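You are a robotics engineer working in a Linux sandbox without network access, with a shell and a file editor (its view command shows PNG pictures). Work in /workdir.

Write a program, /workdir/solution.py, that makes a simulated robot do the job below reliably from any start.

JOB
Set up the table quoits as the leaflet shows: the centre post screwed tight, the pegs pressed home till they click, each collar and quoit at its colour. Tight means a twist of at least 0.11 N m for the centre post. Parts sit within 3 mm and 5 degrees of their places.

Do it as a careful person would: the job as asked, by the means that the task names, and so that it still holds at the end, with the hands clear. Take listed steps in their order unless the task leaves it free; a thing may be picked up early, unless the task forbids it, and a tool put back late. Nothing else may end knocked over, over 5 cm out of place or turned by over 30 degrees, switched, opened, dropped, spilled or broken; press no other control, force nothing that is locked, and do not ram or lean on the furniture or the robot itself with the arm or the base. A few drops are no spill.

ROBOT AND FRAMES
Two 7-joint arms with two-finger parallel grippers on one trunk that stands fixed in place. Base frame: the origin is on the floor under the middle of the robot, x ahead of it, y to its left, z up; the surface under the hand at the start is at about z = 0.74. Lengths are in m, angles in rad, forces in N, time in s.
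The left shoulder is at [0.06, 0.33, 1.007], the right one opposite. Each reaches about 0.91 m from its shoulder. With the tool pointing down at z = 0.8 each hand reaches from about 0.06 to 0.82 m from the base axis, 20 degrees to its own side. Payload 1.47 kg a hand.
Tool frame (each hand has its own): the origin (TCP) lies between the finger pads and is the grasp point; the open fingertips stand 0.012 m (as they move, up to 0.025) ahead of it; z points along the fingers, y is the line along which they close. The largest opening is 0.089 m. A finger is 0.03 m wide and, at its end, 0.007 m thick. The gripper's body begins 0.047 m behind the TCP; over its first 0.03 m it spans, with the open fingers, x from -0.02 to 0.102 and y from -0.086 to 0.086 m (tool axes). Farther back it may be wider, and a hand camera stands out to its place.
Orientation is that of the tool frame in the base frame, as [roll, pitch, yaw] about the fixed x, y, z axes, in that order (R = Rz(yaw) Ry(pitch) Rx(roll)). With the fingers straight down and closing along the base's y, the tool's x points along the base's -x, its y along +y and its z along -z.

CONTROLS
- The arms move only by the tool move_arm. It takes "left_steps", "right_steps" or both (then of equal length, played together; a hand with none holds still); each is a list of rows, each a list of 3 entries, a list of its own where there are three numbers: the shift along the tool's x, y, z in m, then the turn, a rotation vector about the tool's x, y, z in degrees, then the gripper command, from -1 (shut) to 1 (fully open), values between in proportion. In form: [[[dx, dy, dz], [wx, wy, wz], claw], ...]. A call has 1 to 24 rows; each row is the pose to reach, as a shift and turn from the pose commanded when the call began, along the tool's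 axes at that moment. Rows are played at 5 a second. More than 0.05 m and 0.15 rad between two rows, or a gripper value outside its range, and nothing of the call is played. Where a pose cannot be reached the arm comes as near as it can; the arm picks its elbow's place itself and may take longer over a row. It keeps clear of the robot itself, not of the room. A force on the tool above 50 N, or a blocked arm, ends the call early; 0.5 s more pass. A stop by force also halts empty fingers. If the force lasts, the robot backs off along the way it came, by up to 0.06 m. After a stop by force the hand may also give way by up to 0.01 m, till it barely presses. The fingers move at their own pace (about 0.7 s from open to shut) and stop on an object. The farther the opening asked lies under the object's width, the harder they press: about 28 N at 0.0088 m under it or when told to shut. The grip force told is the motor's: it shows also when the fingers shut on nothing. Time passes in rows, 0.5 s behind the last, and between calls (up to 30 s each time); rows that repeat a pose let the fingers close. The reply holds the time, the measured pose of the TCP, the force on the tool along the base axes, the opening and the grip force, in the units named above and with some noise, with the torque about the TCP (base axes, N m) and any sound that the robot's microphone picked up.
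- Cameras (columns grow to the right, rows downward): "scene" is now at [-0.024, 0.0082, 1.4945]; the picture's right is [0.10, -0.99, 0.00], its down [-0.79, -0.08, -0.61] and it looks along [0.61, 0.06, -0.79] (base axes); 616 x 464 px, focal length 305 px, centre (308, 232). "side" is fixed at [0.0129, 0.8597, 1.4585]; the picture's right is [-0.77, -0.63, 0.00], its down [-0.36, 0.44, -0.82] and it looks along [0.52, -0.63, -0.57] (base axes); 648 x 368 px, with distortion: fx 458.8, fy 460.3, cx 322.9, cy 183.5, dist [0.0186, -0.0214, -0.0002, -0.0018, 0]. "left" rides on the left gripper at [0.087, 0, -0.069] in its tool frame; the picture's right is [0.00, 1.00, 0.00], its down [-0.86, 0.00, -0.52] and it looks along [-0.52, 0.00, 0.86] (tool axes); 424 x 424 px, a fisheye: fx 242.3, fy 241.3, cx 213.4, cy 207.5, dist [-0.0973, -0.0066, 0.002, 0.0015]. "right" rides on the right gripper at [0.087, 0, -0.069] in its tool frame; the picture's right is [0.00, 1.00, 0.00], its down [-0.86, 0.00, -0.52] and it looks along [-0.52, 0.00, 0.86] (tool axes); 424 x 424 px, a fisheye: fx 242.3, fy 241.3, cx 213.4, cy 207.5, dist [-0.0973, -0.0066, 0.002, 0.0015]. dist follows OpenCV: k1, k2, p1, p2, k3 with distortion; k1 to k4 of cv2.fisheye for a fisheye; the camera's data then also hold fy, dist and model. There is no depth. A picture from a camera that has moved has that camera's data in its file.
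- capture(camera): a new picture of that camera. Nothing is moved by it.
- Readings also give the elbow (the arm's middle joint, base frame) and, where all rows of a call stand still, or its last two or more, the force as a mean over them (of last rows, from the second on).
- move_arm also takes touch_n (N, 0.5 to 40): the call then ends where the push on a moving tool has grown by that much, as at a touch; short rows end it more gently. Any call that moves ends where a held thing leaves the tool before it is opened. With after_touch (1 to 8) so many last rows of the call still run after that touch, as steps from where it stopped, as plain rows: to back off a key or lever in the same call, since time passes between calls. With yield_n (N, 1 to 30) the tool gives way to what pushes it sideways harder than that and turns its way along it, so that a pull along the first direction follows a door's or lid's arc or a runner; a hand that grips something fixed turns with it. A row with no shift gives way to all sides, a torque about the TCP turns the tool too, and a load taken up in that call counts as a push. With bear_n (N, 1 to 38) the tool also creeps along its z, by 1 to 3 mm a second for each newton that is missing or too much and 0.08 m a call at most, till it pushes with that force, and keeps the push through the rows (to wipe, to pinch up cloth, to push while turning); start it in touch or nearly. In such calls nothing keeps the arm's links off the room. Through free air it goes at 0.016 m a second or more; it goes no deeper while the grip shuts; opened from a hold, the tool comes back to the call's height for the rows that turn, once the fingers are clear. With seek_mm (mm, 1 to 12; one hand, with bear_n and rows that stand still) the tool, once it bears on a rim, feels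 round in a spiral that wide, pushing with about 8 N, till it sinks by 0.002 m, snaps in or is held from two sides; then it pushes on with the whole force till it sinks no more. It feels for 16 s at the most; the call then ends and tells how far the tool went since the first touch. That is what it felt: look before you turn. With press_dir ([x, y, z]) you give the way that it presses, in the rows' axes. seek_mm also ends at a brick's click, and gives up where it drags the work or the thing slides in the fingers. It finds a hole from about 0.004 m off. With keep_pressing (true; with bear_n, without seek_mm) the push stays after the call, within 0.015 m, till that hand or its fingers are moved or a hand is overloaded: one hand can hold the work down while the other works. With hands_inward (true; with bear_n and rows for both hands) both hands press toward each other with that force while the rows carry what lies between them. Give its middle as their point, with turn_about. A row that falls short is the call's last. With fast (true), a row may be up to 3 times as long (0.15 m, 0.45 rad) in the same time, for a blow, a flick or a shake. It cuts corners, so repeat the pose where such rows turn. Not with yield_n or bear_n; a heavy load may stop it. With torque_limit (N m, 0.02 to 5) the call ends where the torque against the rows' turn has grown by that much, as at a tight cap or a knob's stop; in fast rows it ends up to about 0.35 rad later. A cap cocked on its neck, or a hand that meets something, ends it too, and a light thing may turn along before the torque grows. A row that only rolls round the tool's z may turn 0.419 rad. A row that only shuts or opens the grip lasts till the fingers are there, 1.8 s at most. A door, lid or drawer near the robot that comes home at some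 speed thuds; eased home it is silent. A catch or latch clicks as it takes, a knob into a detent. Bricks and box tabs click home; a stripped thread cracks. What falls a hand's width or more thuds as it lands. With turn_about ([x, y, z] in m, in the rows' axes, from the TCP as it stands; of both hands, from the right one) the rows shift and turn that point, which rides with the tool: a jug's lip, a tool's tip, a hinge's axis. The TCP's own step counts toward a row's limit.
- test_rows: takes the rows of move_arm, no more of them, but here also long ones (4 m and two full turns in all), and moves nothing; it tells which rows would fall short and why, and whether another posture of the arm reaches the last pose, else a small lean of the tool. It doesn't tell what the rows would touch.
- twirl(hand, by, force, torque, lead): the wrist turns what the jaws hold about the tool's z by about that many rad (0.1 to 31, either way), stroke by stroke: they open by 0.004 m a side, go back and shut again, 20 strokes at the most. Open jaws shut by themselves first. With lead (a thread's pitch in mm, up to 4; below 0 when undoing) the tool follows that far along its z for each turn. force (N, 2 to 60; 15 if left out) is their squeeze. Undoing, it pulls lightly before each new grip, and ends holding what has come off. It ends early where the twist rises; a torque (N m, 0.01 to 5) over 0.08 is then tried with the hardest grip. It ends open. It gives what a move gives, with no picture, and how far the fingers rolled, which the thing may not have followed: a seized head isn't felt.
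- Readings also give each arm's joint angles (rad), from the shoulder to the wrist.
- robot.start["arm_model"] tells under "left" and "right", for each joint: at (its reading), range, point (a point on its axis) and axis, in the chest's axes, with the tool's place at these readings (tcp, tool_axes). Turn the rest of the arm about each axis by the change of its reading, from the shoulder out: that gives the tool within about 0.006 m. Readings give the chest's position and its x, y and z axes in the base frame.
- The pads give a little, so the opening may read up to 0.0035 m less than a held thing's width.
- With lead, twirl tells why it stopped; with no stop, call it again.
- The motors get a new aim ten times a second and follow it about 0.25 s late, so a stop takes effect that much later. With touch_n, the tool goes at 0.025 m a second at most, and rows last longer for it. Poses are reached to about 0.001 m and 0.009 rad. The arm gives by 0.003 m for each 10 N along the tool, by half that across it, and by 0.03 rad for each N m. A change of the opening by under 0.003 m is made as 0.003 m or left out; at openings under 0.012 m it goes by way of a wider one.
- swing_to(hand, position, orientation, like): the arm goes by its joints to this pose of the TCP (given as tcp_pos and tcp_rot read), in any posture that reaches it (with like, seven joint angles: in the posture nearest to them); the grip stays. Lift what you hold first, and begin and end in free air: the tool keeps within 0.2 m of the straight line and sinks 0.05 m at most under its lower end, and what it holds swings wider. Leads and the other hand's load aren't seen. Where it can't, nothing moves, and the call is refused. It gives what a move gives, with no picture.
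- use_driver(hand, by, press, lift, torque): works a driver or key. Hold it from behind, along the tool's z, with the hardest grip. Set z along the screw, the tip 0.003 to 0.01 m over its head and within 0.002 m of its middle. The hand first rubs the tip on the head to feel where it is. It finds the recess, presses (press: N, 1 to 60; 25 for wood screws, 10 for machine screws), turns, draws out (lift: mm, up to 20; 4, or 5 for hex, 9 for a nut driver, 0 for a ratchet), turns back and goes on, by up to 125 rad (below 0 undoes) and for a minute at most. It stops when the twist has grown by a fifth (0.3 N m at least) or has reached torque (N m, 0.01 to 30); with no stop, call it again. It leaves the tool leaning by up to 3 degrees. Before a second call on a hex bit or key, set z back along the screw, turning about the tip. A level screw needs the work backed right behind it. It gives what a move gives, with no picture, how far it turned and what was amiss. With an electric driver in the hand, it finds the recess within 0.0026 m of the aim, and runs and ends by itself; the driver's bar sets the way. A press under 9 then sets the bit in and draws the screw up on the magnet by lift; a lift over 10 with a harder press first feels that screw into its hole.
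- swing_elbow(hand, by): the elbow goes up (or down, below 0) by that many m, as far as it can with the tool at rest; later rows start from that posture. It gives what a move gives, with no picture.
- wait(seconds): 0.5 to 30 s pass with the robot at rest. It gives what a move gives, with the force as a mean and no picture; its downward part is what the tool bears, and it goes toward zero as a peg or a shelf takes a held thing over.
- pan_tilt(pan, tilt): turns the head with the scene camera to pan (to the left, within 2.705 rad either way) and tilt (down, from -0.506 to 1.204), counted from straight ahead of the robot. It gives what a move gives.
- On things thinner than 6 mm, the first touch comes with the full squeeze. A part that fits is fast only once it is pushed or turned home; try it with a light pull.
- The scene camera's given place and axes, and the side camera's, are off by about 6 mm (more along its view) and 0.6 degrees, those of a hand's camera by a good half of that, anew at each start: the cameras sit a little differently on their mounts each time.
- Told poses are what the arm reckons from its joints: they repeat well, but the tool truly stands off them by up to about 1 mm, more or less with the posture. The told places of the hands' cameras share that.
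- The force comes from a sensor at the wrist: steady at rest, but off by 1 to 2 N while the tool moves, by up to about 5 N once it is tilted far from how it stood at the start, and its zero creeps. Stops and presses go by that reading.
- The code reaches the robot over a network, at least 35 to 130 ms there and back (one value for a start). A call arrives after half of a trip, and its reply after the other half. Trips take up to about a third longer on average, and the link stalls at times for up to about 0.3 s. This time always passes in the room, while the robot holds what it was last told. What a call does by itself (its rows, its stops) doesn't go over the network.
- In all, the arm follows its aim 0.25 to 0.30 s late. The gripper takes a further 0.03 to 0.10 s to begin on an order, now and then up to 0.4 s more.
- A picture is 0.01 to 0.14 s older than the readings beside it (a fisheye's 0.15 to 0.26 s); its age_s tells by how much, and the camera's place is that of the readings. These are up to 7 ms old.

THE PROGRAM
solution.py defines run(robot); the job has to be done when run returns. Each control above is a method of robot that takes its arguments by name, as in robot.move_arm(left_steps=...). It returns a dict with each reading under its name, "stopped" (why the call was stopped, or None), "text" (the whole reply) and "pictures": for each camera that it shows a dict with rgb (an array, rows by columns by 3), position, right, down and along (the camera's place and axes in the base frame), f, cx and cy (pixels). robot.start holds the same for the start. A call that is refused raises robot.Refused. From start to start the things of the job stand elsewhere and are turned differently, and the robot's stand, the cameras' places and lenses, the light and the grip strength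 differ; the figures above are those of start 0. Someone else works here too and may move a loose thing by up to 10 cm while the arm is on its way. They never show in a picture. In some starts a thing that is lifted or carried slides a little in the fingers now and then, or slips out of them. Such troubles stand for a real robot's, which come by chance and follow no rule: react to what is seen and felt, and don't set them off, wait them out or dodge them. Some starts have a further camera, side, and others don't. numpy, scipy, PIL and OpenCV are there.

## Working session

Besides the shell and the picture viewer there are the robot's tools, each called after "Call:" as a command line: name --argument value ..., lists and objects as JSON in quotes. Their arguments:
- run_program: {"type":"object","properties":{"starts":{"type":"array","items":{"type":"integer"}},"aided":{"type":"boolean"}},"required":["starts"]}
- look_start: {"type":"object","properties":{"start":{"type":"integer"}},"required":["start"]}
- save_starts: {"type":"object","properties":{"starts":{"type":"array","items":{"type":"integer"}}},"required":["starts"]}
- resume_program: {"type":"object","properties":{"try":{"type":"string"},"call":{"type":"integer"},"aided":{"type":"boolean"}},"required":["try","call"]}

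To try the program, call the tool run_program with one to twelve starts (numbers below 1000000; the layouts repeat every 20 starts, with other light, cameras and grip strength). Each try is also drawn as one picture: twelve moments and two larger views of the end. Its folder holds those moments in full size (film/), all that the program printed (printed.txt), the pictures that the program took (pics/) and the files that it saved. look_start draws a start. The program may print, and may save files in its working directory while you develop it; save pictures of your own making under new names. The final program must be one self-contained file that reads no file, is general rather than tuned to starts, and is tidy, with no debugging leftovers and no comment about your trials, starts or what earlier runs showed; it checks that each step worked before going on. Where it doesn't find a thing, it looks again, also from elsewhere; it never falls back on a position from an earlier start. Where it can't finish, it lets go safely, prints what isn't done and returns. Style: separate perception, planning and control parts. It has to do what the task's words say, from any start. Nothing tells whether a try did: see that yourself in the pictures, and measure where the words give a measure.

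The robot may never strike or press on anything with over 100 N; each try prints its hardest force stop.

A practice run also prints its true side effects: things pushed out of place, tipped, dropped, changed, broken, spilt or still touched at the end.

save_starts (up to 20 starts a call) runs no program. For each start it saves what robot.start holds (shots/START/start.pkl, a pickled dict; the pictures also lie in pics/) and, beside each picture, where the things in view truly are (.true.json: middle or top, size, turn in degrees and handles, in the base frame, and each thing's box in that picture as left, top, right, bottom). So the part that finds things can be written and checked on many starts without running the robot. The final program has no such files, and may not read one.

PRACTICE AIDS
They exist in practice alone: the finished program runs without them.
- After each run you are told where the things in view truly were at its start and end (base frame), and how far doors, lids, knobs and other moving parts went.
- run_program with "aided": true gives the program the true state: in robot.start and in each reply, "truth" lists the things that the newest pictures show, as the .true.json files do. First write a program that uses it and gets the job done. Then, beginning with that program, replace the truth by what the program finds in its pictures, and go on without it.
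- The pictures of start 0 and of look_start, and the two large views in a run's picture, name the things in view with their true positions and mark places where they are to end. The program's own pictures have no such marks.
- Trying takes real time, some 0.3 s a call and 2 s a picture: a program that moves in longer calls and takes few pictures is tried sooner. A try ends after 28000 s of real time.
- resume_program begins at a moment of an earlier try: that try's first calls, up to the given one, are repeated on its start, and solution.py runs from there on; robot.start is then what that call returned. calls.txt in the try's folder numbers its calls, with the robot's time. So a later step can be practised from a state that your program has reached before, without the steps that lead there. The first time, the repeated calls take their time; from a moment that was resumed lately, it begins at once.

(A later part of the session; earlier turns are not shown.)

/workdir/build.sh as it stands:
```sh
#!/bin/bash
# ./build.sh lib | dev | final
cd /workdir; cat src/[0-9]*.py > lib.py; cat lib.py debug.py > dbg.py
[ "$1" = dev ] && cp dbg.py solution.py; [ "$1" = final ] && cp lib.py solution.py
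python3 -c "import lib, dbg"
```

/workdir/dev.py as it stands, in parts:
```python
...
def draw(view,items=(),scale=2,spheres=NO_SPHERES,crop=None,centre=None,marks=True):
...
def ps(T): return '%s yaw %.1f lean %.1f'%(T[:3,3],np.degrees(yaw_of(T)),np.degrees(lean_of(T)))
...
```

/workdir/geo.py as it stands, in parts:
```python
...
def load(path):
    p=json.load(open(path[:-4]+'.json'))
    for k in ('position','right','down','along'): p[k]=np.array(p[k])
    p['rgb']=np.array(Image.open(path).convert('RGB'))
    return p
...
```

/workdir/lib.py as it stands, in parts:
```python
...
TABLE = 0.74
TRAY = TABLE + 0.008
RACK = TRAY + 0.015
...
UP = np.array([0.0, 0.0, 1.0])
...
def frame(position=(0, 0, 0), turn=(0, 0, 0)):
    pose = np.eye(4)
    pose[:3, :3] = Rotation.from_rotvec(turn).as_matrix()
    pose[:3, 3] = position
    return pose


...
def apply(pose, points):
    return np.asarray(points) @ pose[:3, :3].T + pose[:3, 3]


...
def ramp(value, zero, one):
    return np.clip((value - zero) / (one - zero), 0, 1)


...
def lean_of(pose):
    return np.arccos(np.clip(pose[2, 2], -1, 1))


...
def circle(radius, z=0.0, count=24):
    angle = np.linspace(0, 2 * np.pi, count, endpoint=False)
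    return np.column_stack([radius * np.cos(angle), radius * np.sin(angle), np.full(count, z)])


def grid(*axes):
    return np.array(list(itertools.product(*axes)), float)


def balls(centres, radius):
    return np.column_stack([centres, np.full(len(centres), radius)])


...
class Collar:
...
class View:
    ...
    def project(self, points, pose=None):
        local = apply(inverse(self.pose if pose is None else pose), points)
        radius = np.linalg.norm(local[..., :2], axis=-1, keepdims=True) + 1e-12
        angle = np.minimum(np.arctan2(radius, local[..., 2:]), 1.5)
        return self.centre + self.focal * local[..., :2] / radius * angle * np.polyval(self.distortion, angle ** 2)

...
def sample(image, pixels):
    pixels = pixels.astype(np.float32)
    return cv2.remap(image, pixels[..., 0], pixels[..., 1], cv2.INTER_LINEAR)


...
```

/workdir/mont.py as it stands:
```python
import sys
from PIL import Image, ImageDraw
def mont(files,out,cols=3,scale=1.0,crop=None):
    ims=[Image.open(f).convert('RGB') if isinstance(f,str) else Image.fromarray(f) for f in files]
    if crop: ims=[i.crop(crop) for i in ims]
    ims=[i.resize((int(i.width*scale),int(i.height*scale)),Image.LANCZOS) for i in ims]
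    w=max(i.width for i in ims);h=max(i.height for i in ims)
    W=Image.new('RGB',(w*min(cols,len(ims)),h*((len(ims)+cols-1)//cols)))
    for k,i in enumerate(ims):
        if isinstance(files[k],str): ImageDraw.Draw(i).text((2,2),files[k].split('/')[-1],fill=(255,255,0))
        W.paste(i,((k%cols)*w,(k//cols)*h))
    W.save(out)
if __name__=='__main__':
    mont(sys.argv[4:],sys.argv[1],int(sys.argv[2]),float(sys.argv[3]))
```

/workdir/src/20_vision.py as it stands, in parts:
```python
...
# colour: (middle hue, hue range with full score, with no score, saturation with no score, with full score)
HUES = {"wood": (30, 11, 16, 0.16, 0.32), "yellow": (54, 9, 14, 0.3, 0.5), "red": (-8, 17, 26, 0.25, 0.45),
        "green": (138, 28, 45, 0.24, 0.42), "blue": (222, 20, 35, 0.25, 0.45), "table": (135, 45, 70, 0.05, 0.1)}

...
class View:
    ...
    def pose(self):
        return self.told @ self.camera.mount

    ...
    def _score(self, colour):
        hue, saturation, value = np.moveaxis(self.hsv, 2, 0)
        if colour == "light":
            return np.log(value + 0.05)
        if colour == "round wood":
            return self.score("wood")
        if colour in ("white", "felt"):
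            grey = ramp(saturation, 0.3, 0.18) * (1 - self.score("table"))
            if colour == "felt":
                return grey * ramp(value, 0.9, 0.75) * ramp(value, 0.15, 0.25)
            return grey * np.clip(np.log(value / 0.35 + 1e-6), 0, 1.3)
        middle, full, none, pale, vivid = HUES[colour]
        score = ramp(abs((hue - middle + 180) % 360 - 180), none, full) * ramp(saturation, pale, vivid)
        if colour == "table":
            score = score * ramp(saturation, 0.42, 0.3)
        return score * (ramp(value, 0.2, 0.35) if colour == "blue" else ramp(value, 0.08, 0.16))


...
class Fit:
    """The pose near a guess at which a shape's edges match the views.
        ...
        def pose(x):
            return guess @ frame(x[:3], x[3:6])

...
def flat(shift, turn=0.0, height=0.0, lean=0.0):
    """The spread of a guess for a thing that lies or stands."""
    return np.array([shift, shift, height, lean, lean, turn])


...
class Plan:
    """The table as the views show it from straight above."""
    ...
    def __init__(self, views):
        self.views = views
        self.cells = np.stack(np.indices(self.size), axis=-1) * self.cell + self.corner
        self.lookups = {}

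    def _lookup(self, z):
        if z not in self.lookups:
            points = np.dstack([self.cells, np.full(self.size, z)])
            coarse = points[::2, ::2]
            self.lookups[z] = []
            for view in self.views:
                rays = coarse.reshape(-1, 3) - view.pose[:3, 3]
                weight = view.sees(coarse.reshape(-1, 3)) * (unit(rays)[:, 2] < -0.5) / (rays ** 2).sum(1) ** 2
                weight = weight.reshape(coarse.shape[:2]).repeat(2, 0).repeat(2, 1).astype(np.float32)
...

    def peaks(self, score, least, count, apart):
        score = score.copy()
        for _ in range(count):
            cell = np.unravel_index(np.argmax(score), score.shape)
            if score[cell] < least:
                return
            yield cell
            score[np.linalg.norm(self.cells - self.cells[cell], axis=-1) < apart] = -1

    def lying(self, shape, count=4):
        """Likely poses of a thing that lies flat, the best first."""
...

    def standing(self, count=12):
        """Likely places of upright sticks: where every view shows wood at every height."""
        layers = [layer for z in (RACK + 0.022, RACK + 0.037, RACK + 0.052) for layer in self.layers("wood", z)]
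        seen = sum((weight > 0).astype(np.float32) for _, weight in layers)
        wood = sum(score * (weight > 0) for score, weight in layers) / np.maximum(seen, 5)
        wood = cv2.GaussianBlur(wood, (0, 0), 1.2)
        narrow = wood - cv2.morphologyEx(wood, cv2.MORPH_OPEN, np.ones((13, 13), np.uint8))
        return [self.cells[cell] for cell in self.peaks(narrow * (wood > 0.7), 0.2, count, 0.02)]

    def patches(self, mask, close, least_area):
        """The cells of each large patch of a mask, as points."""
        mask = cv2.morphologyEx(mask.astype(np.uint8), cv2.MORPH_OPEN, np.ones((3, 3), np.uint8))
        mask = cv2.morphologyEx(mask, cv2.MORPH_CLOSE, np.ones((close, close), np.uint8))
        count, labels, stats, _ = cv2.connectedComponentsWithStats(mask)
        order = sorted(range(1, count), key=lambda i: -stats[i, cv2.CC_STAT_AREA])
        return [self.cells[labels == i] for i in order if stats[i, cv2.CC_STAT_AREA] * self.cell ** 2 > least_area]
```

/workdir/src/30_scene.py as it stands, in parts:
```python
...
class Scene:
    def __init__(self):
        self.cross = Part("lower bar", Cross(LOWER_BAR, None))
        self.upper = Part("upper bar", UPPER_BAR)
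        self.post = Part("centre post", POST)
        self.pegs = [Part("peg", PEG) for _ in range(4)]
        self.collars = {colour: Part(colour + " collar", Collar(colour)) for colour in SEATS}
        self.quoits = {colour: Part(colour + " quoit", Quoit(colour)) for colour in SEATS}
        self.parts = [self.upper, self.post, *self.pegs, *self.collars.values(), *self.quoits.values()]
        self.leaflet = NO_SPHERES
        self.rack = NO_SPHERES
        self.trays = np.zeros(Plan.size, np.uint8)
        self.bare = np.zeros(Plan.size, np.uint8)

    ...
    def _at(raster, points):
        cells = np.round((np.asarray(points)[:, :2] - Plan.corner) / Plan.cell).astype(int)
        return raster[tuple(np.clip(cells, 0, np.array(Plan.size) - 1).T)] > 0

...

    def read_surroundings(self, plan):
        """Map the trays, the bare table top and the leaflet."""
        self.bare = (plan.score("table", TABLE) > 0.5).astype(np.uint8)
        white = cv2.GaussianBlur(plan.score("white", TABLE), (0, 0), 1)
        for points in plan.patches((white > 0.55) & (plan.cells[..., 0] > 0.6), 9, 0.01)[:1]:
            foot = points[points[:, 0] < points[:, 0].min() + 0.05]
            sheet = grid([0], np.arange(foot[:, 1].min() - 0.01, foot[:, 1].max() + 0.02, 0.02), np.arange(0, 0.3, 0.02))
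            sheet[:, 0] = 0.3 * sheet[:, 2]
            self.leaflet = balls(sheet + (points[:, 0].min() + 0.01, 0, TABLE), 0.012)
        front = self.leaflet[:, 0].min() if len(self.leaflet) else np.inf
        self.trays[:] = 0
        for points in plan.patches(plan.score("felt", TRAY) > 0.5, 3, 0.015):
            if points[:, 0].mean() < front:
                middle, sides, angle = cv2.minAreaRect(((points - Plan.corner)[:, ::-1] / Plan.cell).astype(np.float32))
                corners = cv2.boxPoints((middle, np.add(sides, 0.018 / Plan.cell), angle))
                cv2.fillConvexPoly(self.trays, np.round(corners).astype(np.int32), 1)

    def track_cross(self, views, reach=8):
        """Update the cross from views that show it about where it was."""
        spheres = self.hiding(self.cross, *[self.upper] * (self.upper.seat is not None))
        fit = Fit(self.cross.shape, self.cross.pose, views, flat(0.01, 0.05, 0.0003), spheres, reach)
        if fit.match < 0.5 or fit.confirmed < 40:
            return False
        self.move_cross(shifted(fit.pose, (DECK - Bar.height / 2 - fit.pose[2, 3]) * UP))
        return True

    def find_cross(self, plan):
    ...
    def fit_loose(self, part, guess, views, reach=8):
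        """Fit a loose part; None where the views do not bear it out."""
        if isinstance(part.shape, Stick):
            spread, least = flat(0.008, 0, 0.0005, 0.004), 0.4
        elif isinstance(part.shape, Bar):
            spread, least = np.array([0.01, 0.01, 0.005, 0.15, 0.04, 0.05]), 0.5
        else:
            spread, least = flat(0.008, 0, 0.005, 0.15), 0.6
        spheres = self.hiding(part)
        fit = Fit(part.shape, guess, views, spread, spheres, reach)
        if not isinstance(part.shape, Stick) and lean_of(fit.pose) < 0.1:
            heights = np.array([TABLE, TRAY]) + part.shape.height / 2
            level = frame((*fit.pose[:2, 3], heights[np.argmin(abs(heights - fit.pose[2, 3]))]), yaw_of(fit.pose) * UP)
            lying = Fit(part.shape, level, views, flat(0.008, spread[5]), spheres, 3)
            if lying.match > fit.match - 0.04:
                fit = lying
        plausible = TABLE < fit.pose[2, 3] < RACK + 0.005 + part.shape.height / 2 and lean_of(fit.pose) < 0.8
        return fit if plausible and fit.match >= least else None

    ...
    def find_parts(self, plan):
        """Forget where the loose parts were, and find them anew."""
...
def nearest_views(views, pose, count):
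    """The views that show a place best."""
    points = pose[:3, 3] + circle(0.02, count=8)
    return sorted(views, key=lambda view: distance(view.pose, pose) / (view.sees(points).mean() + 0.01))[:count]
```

View /workdir/pics/m.png

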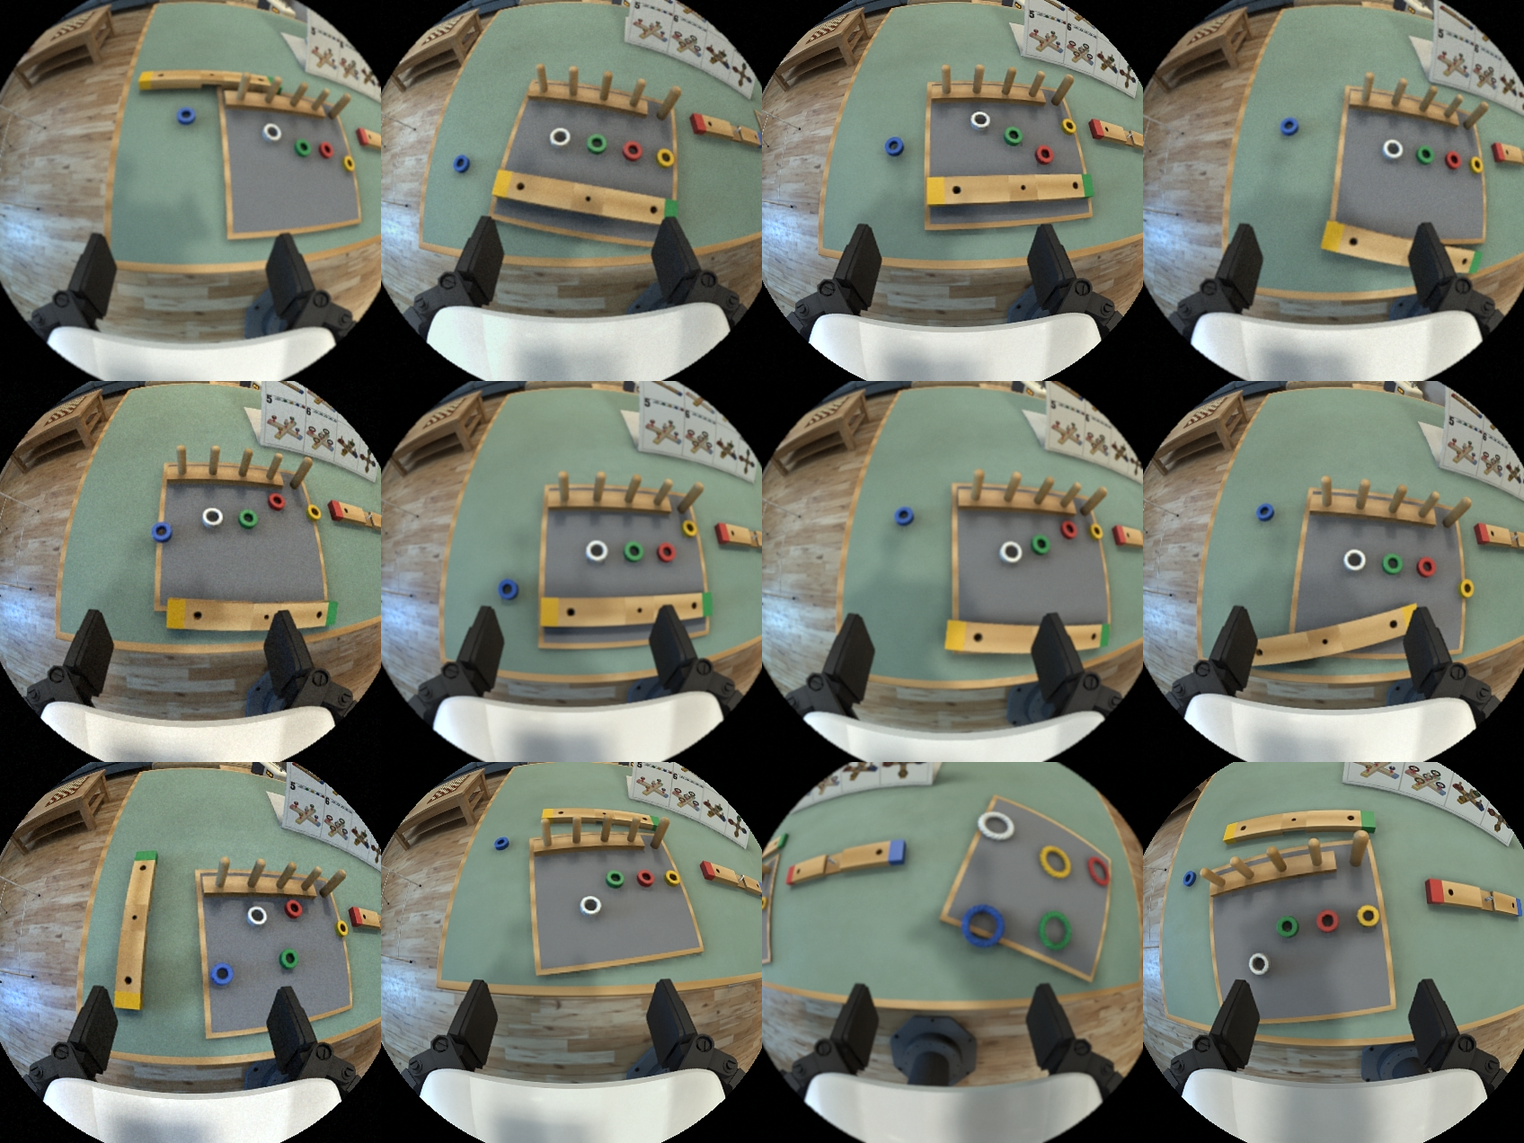

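```bash
cd /workdir && python3 - <<'E'
s=open('src/20_vision.py').read()
s=s.replace('''        if colour in ("white", "felt"):
            grey = ramp(saturation, 0.3, 0.18) * (1 - self.score("table"))
            if colour == "felt":
                return grey * ramp(value, 0.9, 0.75) * ramp(value, 0.15, 0.25)
            return grey * np.clip(np.log(value / 0.35 + 1e-6), 0, 1.3)
''','''        if colour == "grey":
            return ramp(saturation, 0.3, 0.18) * (1 - self.score("table"))
        if colour == "white":
            return self.score("grey") * np.clip(np.log(value / 0.35 + 1e-6), 0, 1.5)
''')
s=s.replace('''        self.lookups = {}

    def _lookup''','''        self.lookups = {}
        self.bare = self.score("table", TABLE) > 0.5
        top = self.filled(np.vstack(self.patches(self.bare, 3, 0.004) or [self.cells.reshape(-1, 2)]))
        greys = self.patches((self.score("grey", TRAY) > 0.5) & top, 3, 0.012)
        # The leaflet stands up, so from the table's plane it seems to reach far back.
        self.leaflet = next((patch for patch in greys if patch[:, 0].max() > 0.95), None)
        self.trays = [patch for patch in greys if patch[:, 0].max() <= 0.95]
        self.field = top if self.leaflet is None else top & ~self.filled(self.leaflet, 0.01)

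    def _lookup''')
s=s.replace('''    def peaks(self, score, least, count, apart):
        score = score.copy()
''','''    def filled(self, points, margin=0.0):
        """The cells within a margin of the convex hull of some points."""
        cells = np.round((points - self.corner) / self.cell).astype(np.int32)[:, ::-1]
        mask = cv2.fillConvexPoly(np.zeros(self.size, np.uint8), cv2.convexHull(cells.copy()), 1)
        return cv2.distanceTransform(1 - mask, cv2.DIST_L2, 3) * self.cell <= margin

    def peaks(self, score, least, count, apart):
        score = score * self.field
''')
a=s.index('    def standing('); b=s.index('    def patches(')
s=s[:a]+'''    def standing(self, count=12):
        """Likely places of upright sticks: where every view shows wood at every height."""
        layers = [layer for z in (RACK + 0.02, RACK + 0.037, RACK + 0.054) for layer in self.layers("wood", z)]
        seen = sum((weight > 0).astype(np.float32) for _, weight in layers)
        doubt = sum((1 - score) * (weight > 0) for score, weight in layers)
        wood = cv2.GaussianBlur(np.exp(-6 * doubt / np.maximum(seen, 1)) * (seen >= 6), (0, 0), 1.3)
        return [self.cells[cell] for cell in self.peaks(wood, 0.15, count, 0.022)]

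'''+s[b:]
s=s.replace('''def patches(self, mask, close, least_area):''','''def patches(self, mask, least_area):''').replace('''        mask = cv2.morphologyEx(mask, cv2.MORPH_CLOSE, np.ones((close, close), np.uint8))
''','').replace('self.bare, 3, 0.004','self.bare, 0.004').replace('& top, 3, 0.012','& top, 0.012')
open('src/20_vision.py','w').write(s)
s=open('src/30_scene.py').read()
a=s.index('    def read_surroundings('); b=s.index('    def track_cross(')
s=s[:a]+'''    def read_surroundings(self, plan):
        """Map the trays, the bare table top and the leaflet."""
        self.bare = plan.bare
        self.trays = np.zeros(Plan.size, bool)
        for patch in plan.trays:
            self.trays |= plan.filled(cv2.boxPoints(cv2.minAreaRect(patch.astype(np.float32))), 0.009)
        if plan.leaflet is not None:
            front = plan.leaflet[:, 0].min()
            foot = plan.leaflet[plan.leaflet[:, 0] < front + 0.05, 1]
            sheet = grid([0], np.arange(foot.min() - 0.01, foot.max() + 0.02, 0.02), np.arange(0, 0.3, 0.02))
            sheet[:, 0] = 0.3 * sheet[:, 2]
            self.leaflet = balls(sheet + (front + 0.01, 0, TABLE), 0.012)

'''+s[b:]
s=s.replace("np.zeros(Plan.size, np.uint8)","np.zeros(Plan.size, bool)").replace("np.array(Plan.size) - 1).T)] > 0","np.array(Plan.size) - 1).T)]")
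open('src/30_scene.py','w').write(s)
E
./build.sh lib; cat > ev.py <<'E'
from dev import *
ims=[]
for f in sorted(glob.glob('cache/%s*'%(sys.argv[1] if len(sys.argv)>1 else ''))):
    vs,T,_=pickle.load(open(f,'rb'))
    for v in vs: v.scores={}
    t=time.time(); P=Plan(vs); S=Scene(); S.read_surroundings(P); ok=S.find_cross(P); S.find_parts(P)
    dbg._STATE['truth']=T; out=[]
    pegs=np.array([t['centre'] for t in T if t['name']=='peg']); pegs=pegs[np.argsort(pegs[:,1])]
    dbg._STATE['truth']=T+[dict(name='peg',centre=list(2*pegs[0]-pegs[1]),yaw=0,tilt=0)]
    for p in S.parts:
        if p.pose is None: out.append(p.name+' MISSING'); continue
        key={'upper bar':'upper cross'}.get(p.name,p.name)
        tt=min((t for t in dbg._STATE['truth'] if key in t['name']),key=lambda t:np.linalg.norm(t['centre']-p.pose[:3,3]))
        e=(p.pose[:3,3]-tt['centre'])*1000; dl=np.degrees(lean_of(p.pose))-tt['tilt']
        if np.linalg.norm(e)>2.6 or abs(dl)>4: out.append('%s %s l%.0f/%d'%(p.name,np.round(e,1),np.degrees(lean_of(p.pose)),tt['tilt']))
    print(f[6:-4],ok,'leaf',S.leaflet[:,:2].min(0,initial=9),S.leaflet[:,1].max(initial=-9).round(2),'trays %.3f'%(S.trays.sum()*Plan.cell**2),len(P.standing()),'%.1fs'%(time.time()-t),out)
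    im=np.dstack([S.trays*150+P.field*60,P.bare*120+P.field*60,(P.score('grey',TRAY)*200)]).astype(np.uint8)
    for c in P.standing(): cv2.circle(im,tuple(int(x) for x in ((c-Plan.corner)/Plan.cell)[::-1]),3,(255,255,255),1)
    ims.append(top(im))
mont(ims[:12],'pics/m.png',3,0.7)
E
python3 ev.py
```

```text
013_21 True leaf [ 0.8325 -0.2   ] 0.24 trays 0.141 12 9.2s ['peg [-7.8 -3.  -0.1] l0/0', 'yellow collar [1.1 0.6 1.7] l8/0']
013_22 True leaf [ 0.82   -0.0575] 0.2 trays 0.126 12 9.3s ['upper bar [2.2 0.3 0.8] l8/0', 'peg [-11.8   2.7   0.2] l0/0', 'blue collar [2.8 1.1 0.5] l0/0', 'white collar MISSING']
013_23 True leaf [ 0.8375 -0.0875] 0.35 trays 0.126 12 9.0s ['upper bar [-0.7  0.6  2.2] l9/0', 'yellow collar [-0.3  0.2  1.2] l6/0']
013_24 True leaf [ 0.7625 -0.13  ] 0.31 trays 0.140 12 9.6s ['upper bar [ 4.3 -5.5  2.4] l9/9', 'peg [-215.7   16.2   -0.1] l0/0', 'peg [-12.   -4.1  -0.2] l0/0', 'peg MISSING', 'red collar [-1.4 -0.7  1. ] l6/0', 'yellow collar [-1.  -0.2  1.4] l10/0', 'white collar MISSING', 'green quoit [-2.6 -0.7 -3.7] l12/11']
013_25 True leaf [ 0.82   -0.0825] 0.36 trays 0.140 12 9.1s ['centre post [-220.5   95.5   -0.1] l0/0', 'peg [-266.5  -85.8   -0.2] l0/0', 'peg MISSING', 'peg MISSING', 'yellow collar [-0.9 -0.9  2.6] l6/0', 'white collar MISSING']
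013_26 True leaf [ 0.8025 -0.07  ] 0.37 trays 0.127 12 9.0s ['centre post MISSING', 'peg [-14.5   0.7   0.2] l0/0', 'peg [-13.3   4.    0.4] l0/0', 'peg [-10.6  22.7  -0.1] l0/0', 'yellow collar [-0.8 -1.3  1.1] l6/0', 'white collar MISSING']
013_27 True leaf [ 0.8175 -0.1325] 0.31 trays 0.141 12 9.0s ['peg [-9.2 -3.7  0.2] l0/0', 'white collar MISSING']
013_28 True leaf [ 0.7575 -0.16  ] 0.28 trays 0.146 12 9.1s ['peg [-10.9   4.3   0.4] l0/0', 'peg [-10.5   1.1   0.4] l0/0', 'peg [-6.3 -4.6  0.1] l0/0', 'peg MISSING', 'white collar MISSING']
013_29 True leaf [ 0.8075 -0.1375] 0.3 trays 0.145 12 8.6s ['upper bar [ 0.3  0.4 -0.4] l7/0', 'peg [-9.3 -5.8  0.3] l0/0', 'peg [ -8.2 -12.5   0.2] l0/0', 'white collar MISSING']
013_30 True leaf [ 0.88   -0.0825] 0.28 trays 0.145 12 9.1s ['yellow collar [-1.5  0.6  1. ] l9/0', 'white collar MISSING']
```

View /workdir/pics/m.png

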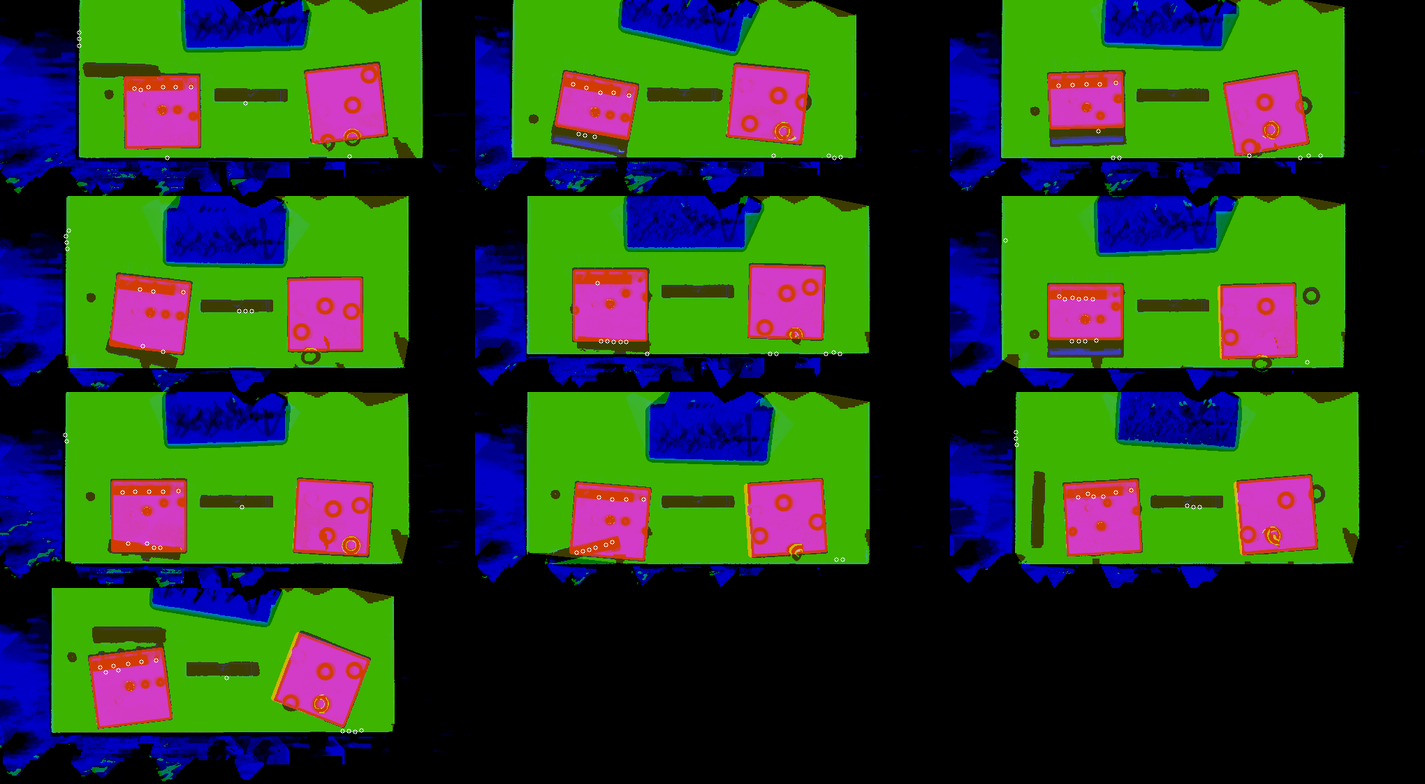

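```bash
cd /workdir && python3 - <<'E'
from dev import *
ims=[]
for n in ('013_25','013_26','013_24'):
    vs,T,_=pickle.load(open('cache/%s.pkl'%n,'rb'))
    pegs=np.array([t['centre'] for t in T if t['name']=='peg']); c=pegs[np.argmin(pegs[:,1])]
    for i in (3,4,5):
        v=vs[i]; v.scores={}
        im=draw(v,scale=2.5,crop=90,centre=c); rgb=v.rgb; v.rgb=np.dstack([v.score('wood')]*3)*1.7; w=draw(v,scale=2.5,crop=90,centre=c); v.rgb=rgb
        ims.append(np.vstack([im[130:310],w[130:310]]))
        px=v.project(c+np.array([[0,0,0],[0,0,0.015],[0,0,0.03]])); print(n,i,np.round(sample(v.hsv,px[None])[0],2).tolist())
mont(ims,'pics/m.png',3,1)
E
```

```text
013_25 3 [[39.75, 0.38999998569488525, 0.6700000166893005], [43.650001525878906, 0.3499999940395355, 0.6800000071525574], [37.95000076293945, 0.38999998569488525, 0.9399999976158142]]
013_25 4 [[37.84000015258789, 0.5600000023841858, 0.5699999928474426], [38.33000183105469, 0.5699999928474426, 0.7200000286102295], [35.709999084472656, 0.49000000953674316, 1.1299999952316284]]
013_25 5 [[36.34000015258789, 0.5799999833106995, 0.6800000071525574], [37.779998779296875, 0.6000000238418579, 0.6800000071525574], [36.29999923706055, 0.5199999809265137, 1.0299999713897705]]
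013_26 3 [[43.470001220703125, 0.3700000047683716, 0.6800000071525574], [42.66999816894531, 0.3700000047683716, 0.75], [38.25, 0.38999998569488525, 1.0]]
013_26 4 [[35.41999816894531, 0.5699999928474426, 0.75], [34.63999938964844, 0.550000011920929, 0.9399999976158142], [35.43000030517578, 0.5099999904632568, 1.059999942779541]]
013_26 5 [[37.11000061035156, 0.5699999928474426, 0.6899999976158142], [37.88999938964844, 0.550000011920929, 0.699999988079071], [36.02000045776367, 0.5, 1.0199999809265137]]
013_24 3 [[44.34000015258789, 0.3199999928474426, 0.6600000262260437], [47.9900016784668, 0.3199999928474426, 0.6700000166893005], [39.119998931884766, 0.3799999952316284, 0.9900000095367432]]
013_24 4 [[37.72999954223633, 0.44999998807907104, 0.8399999737739563], [36.52000045776367, 0.4699999988079071, 1.100000023841858], [35.97999954223633, 0.49000000953674316, 1.2400000095367432]]
013_24 5 [[35.63999938964844, 0.5699999928474426, 0.7099999785423279], [36.0099983215332, 0.550000011920929, 0.7300000190734863], [37.060001373291016, 0.47999998927116394, 1.1100000143051147]]
```

View /workdir/pics/m.png

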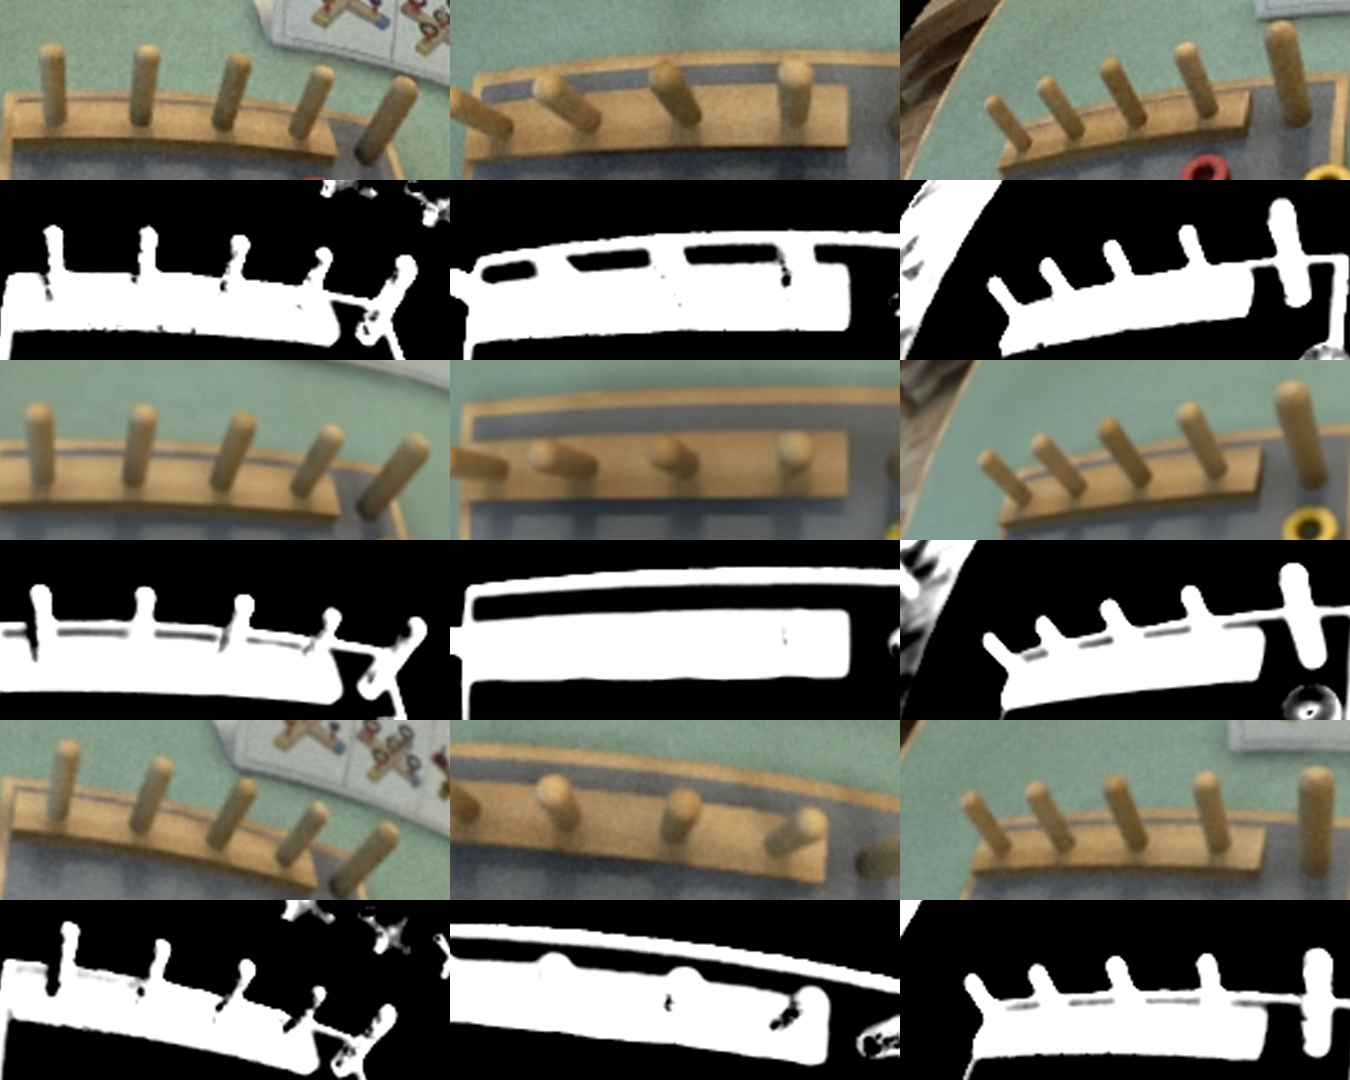

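```bash
cd /workdir && python3 - <<'E'
s=open('src/20_vision.py').read()
s=s.replace('''        if colour == "round wood":
            return self.score("wood")
''','')
s=s.replace('''HUES = {"wood": (30, 11, 16, 0.16, 0.32), "yellow": (54, 9, 14, 0.3, 0.5), "red": (-8, 17, 26, 0.25, 0.45),
        "green": (138, 28, 45, 0.24, 0.42), "blue": (222, 20, 35, 0.25, 0.45), "table": (135, 45, 70, 0.05, 0.1)}''','''HUES = {"wood": (30, 11, 16, 0.16, 0.32), "round wood": (40, 20, 38, 0.12, 0.24), "table": (135, 45, 70, 0.05, 0.1),
        "yellow": (54, 9, 14, 0.3, 0.5), "red": (-8, 17, 26, 0.25, 0.45),
        "green": (138, 28, 45, 0.24, 0.42), "blue": (222, 20, 35, 0.25, 0.45)}''')
a=s.index('    def standing('); b=s.index('    def patches(')
s=s[:a]+'''    def standing(self, count=10):
        """Likely places of upright sticks: wood at every height in every view, and none round the tip."""
        layers = [layer for z in (RACK + 0.02, RACK + 0.04, RACK + 0.056) for layer in self.layers("round wood", z)]
        seen = sum((weight > 0).astype(np.float32) for _, weight in layers)
        doubt = sum((1 - score) * (weight > 0) for score, weight in layers) / np.maximum(seen, 1)
        ring = cv2.circle(np.zeros((13, 13), np.float32), (6, 6), 6, 1)
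        free = np.max([cv2.filter2D((1 - score) * (weight > 0), -1, ring / ring.sum()) * score
                       for score, weight in layers[-len(self.views):]], axis=0)
        likely = cv2.GaussianBlur(np.exp(-8 * doubt) * free ** 2 * (seen >= 6), (0, 0), 1.0)
        return [self.cells[cell] for cell in self.peaks(likely, 0.05, count, 0.022)]

'''+s[b:]
s=s.replace('''        greys = self.patches((self.score("grey", TRAY) > 0.5) & top, 0.012)
        # The leaflet stands up, so from the table's plane it seems to reach far back.
        self.leaflet = next((patch for patch in greys if patch[:, 0].max() > 0.95), None)
        self.trays = [patch for patch in greys if patch[:, 0].max() <= 0.95]
        self.field = top if self.leaflet is None else top & ~self.filled(self.leaflet, 0.01)
''','''        grey = (self.score("grey", TRAY) > 0.5) & top
        # The leaflet stands up, so in the table's plane it seems to reach far back.
        self.leaflet = next((patch for patch in self.patches(grey, 0.012) if patch[:, 0].max() > 0.95), None)
        self.field = top if self.leaflet is None else top & ~self.filled(self.leaflet, 0.01)
        self.trays = self.patches(grey & self.field, 0.02, bridge=0.06)
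''')
s=s.replace('''    def patches(self, mask, least_area):
        """The cells of each large patch of a mask, as points."""
        mask = cv2.morphologyEx(mask.astype(np.uint8), cv2.MORPH_OPEN, np.ones((3, 3), np.uint8))
''','''    def patches(self, mask, least_area, bridge=0.0):
        """The cells of each large patch of a mask, as points, with gaps up to bridge closed."""
        mask = cv2.morphologyEx(mask.astype(np.uint8), cv2.MORPH_OPEN, np.ones((4, 4), np.uint8), anchor=(2, 2))
        mask = cv2.morphologyEx(mask, cv2.MORPH_CLOSE, np.ones((int(bridge / self.cell) | 1,) * 2, np.uint8))
''').replace("np.ones((4, 4), np.uint8), anchor=(2, 2))","np.ones((5, 5), np.uint8))")
open('src/20_vision.py','w').write(s)
s=open('src/30_scene.py').read()
a=s.index('            front = plan.leaflet'); b=s.index('    def track_cross(')
s=s[:a]+'''            hull = cv2.convexHull(plan.leaflet.astype(np.float32))[:, 0]
            corners = np.column_stack([hull, np.full(len(hull), TABLE)])
            # Its foot is the line of support, facing the robot, along which the outline runs longest.
            feet = []
            for yaw in np.radians(np.arange(-35, 36)):
                local = apply(frame(turn=-yaw * UP), corners)
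                front = local[local[:, 0] < local[:, 0].min() + 0.012]
                feet.append((np.ptp(front[:, 1]) - 5 * np.ptp(front[:, 0]), yaw, front))
            _, yaw, front = max(feet, key=lambda foot: foot[0])
            sheet = grid([0], front[:, 1].mean() + np.arange(-0.23, 0.24, 0.02), np.arange(0, 0.3, 0.02))
            sheet[:, 0] = 0.3 * sheet[:, 2] + front[:, 0].min() + 0.012
            self.leaflet = balls(apply(frame(TABLE * UP, yaw * UP), sheet), 0.012)

'''+s[b:]
s=s.replace("flat(0.008, 0, 0.0005, 0.004), 0.4","flat(0.008, 0, 0.0005, 0.004), 0.5")
open('src/30_scene.py','w').write(s)
s=open('ev.py').read()
s=s.replace("    ims.append(top(im))","    for c in S.leaflet[::15,:2]: cv2.circle(im,tuple(int(x) for x in ((c-Plan.corner)/Plan.cell)[::-1]),2,(255,255,0),1)\n    ims.append(top(im))")
open('ev.py','w').write(s)
E
./build.sh lib; python3 ev.py; python3 - <<'E'
from dev import *
ims=[]
for n in ('013_22','013_24','013_26','013_30'):
    vs,T,_=pickle.load(open('cache/%s.pkl'%n,'rb'))
    for v in vs: v.scores={}
    P=Plan(vs); c=[t['centre'] for t in T if t['name']=='white collar'][0]; sh=Collar('white')
    print(c,[g[:2,3] for g in P.lying(sh)])
    g=frame(c); nv=nearest_views(vs,g,2); f=Fit(sh,g,nv,flat(0.008,0,0.005,0.15)); print(ps(f.pose),f.match,f.expected)
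    ims+=[draw(v,[(sh,g)],6,crop=25) for v in nv]
    c=[t['centre'] for t in T if t['name']=='yellow collar'][0]; g=frame(c);sh=Collar('yellow')
    ims+=[draw(v,[(sh,g)],6,crop=25) for v in nearest_views(vs,g,2)]
mont(ims,'pics/m2.png',4,1)
E
```

```text
013_21 True leaf [ 0.8335 -0.2341] 0.23 trays 0.141 10 9.5s ['yellow collar [1.1 0.6 1.7] l8/0']
013_22 True leaf [ 0.8155 -0.0658] 0.4 trays 0.142 10 8.8s ['upper bar [2.2 0.3 0.8] l8/0', 'blue collar [2.8 1.1 0.5] l0/0', 'white collar MISSING']
013_23 True leaf [ 0.8369 -0.0828] 0.38 trays 0.142 10 9.0s ['upper bar [-0.7  0.6  2.2] l9/0', 'yellow collar [-0.3  0.2  1.2] l6/0']
013_24 True leaf [ 0.7624 -0.0872] 0.37 trays 0.140 10 8.8s ['upper bar [ 4.4 -5.8  2.4] l9/9', 'red collar [-1.4 -0.7  1. ] l6/0', 'yellow collar [-1.  -0.2  1.4] l10/0', 'white collar MISSING', 'green quoit [-2.6 -0.7 -3.7] l12/11']
013_25 True leaf [ 0.822 -0.127] 0.33 trays 0.140 10 8.6s ['peg [-2.5 -0.7  0.6] l0/0', 'yellow collar [-0.9 -0.9  2.6] l6/0', 'white collar MISSING']
013_26 True leaf [ 0.8018 -0.0911] 0.37 trays 0.143 10 8.2s ['yellow collar [-0.8 -1.3  1.1] l6/0', 'white collar MISSING']
013_27 True leaf [ 0.8174 -0.1095] 0.35 trays 0.138 10 8.8s ['white collar MISSING']
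013_28 True leaf [ 0.7555 -0.1445] 0.32 trays 0.144 10 8.9s ['white collar MISSING']
013_29 True leaf [ 0.8037 -0.1431] 0.32 trays 0.145 10 8.8s ['upper bar [ 0.3  0.4 -0.4] l7/0', 'peg [-8.7 -5.3  0.1] l0/0', 'white collar MISSING']
013_30 True leaf [ 0.8766 -0.0826] 0.38 trays 0.145 10 9.2s ['peg [-2.5  0.2  0.7] l0/0', 'yellow collar [-1.5  0.6  1. ] l9/0', 'white collar MISSING']
[0.605, 0.521, 0.754] [array([ 0.6525, -0.1875]), array([ 0.555, -0.085]), array([ 0.5325, -0.0275]), array([ 0.5225, -0.11  ])]
[0.6062 0.5215 0.7559] yaw -0.0 lean 0.6 0.9722222222222222 144
[0.59, 0.415, 0.754] [array([ 0.6025, -0.265 ]), array([ 0.585 , -0.3575]), array([ 0.4725, -0.1525]), array([ 0.4725, -0.24  ])]
[0.5885 0.4138 0.7542] yaw 0.0 lean 0.3 1.0 144
[0.56, 0.469, 0.754] [array([ 0.495, -0.105]), array([ 0.6025, -0.2325]), array([ 0.45, -0.25]), array([ 0.45 , -0.095])]
[0.5589 0.4673 0.7538] yaw -0.0 lean 4.1 1.0 138
[0.597, 0.473, 0.754] [array([ 0.6975, -0.37  ]), array([ 0.695, -0.265]), array([ 0.5825, -0.2525]), array([0.5225, 0.53  ])]
[0.5963 0.4731 0.7547] yaw -0.0 lean 1.3 0.9444444444444444 144
```

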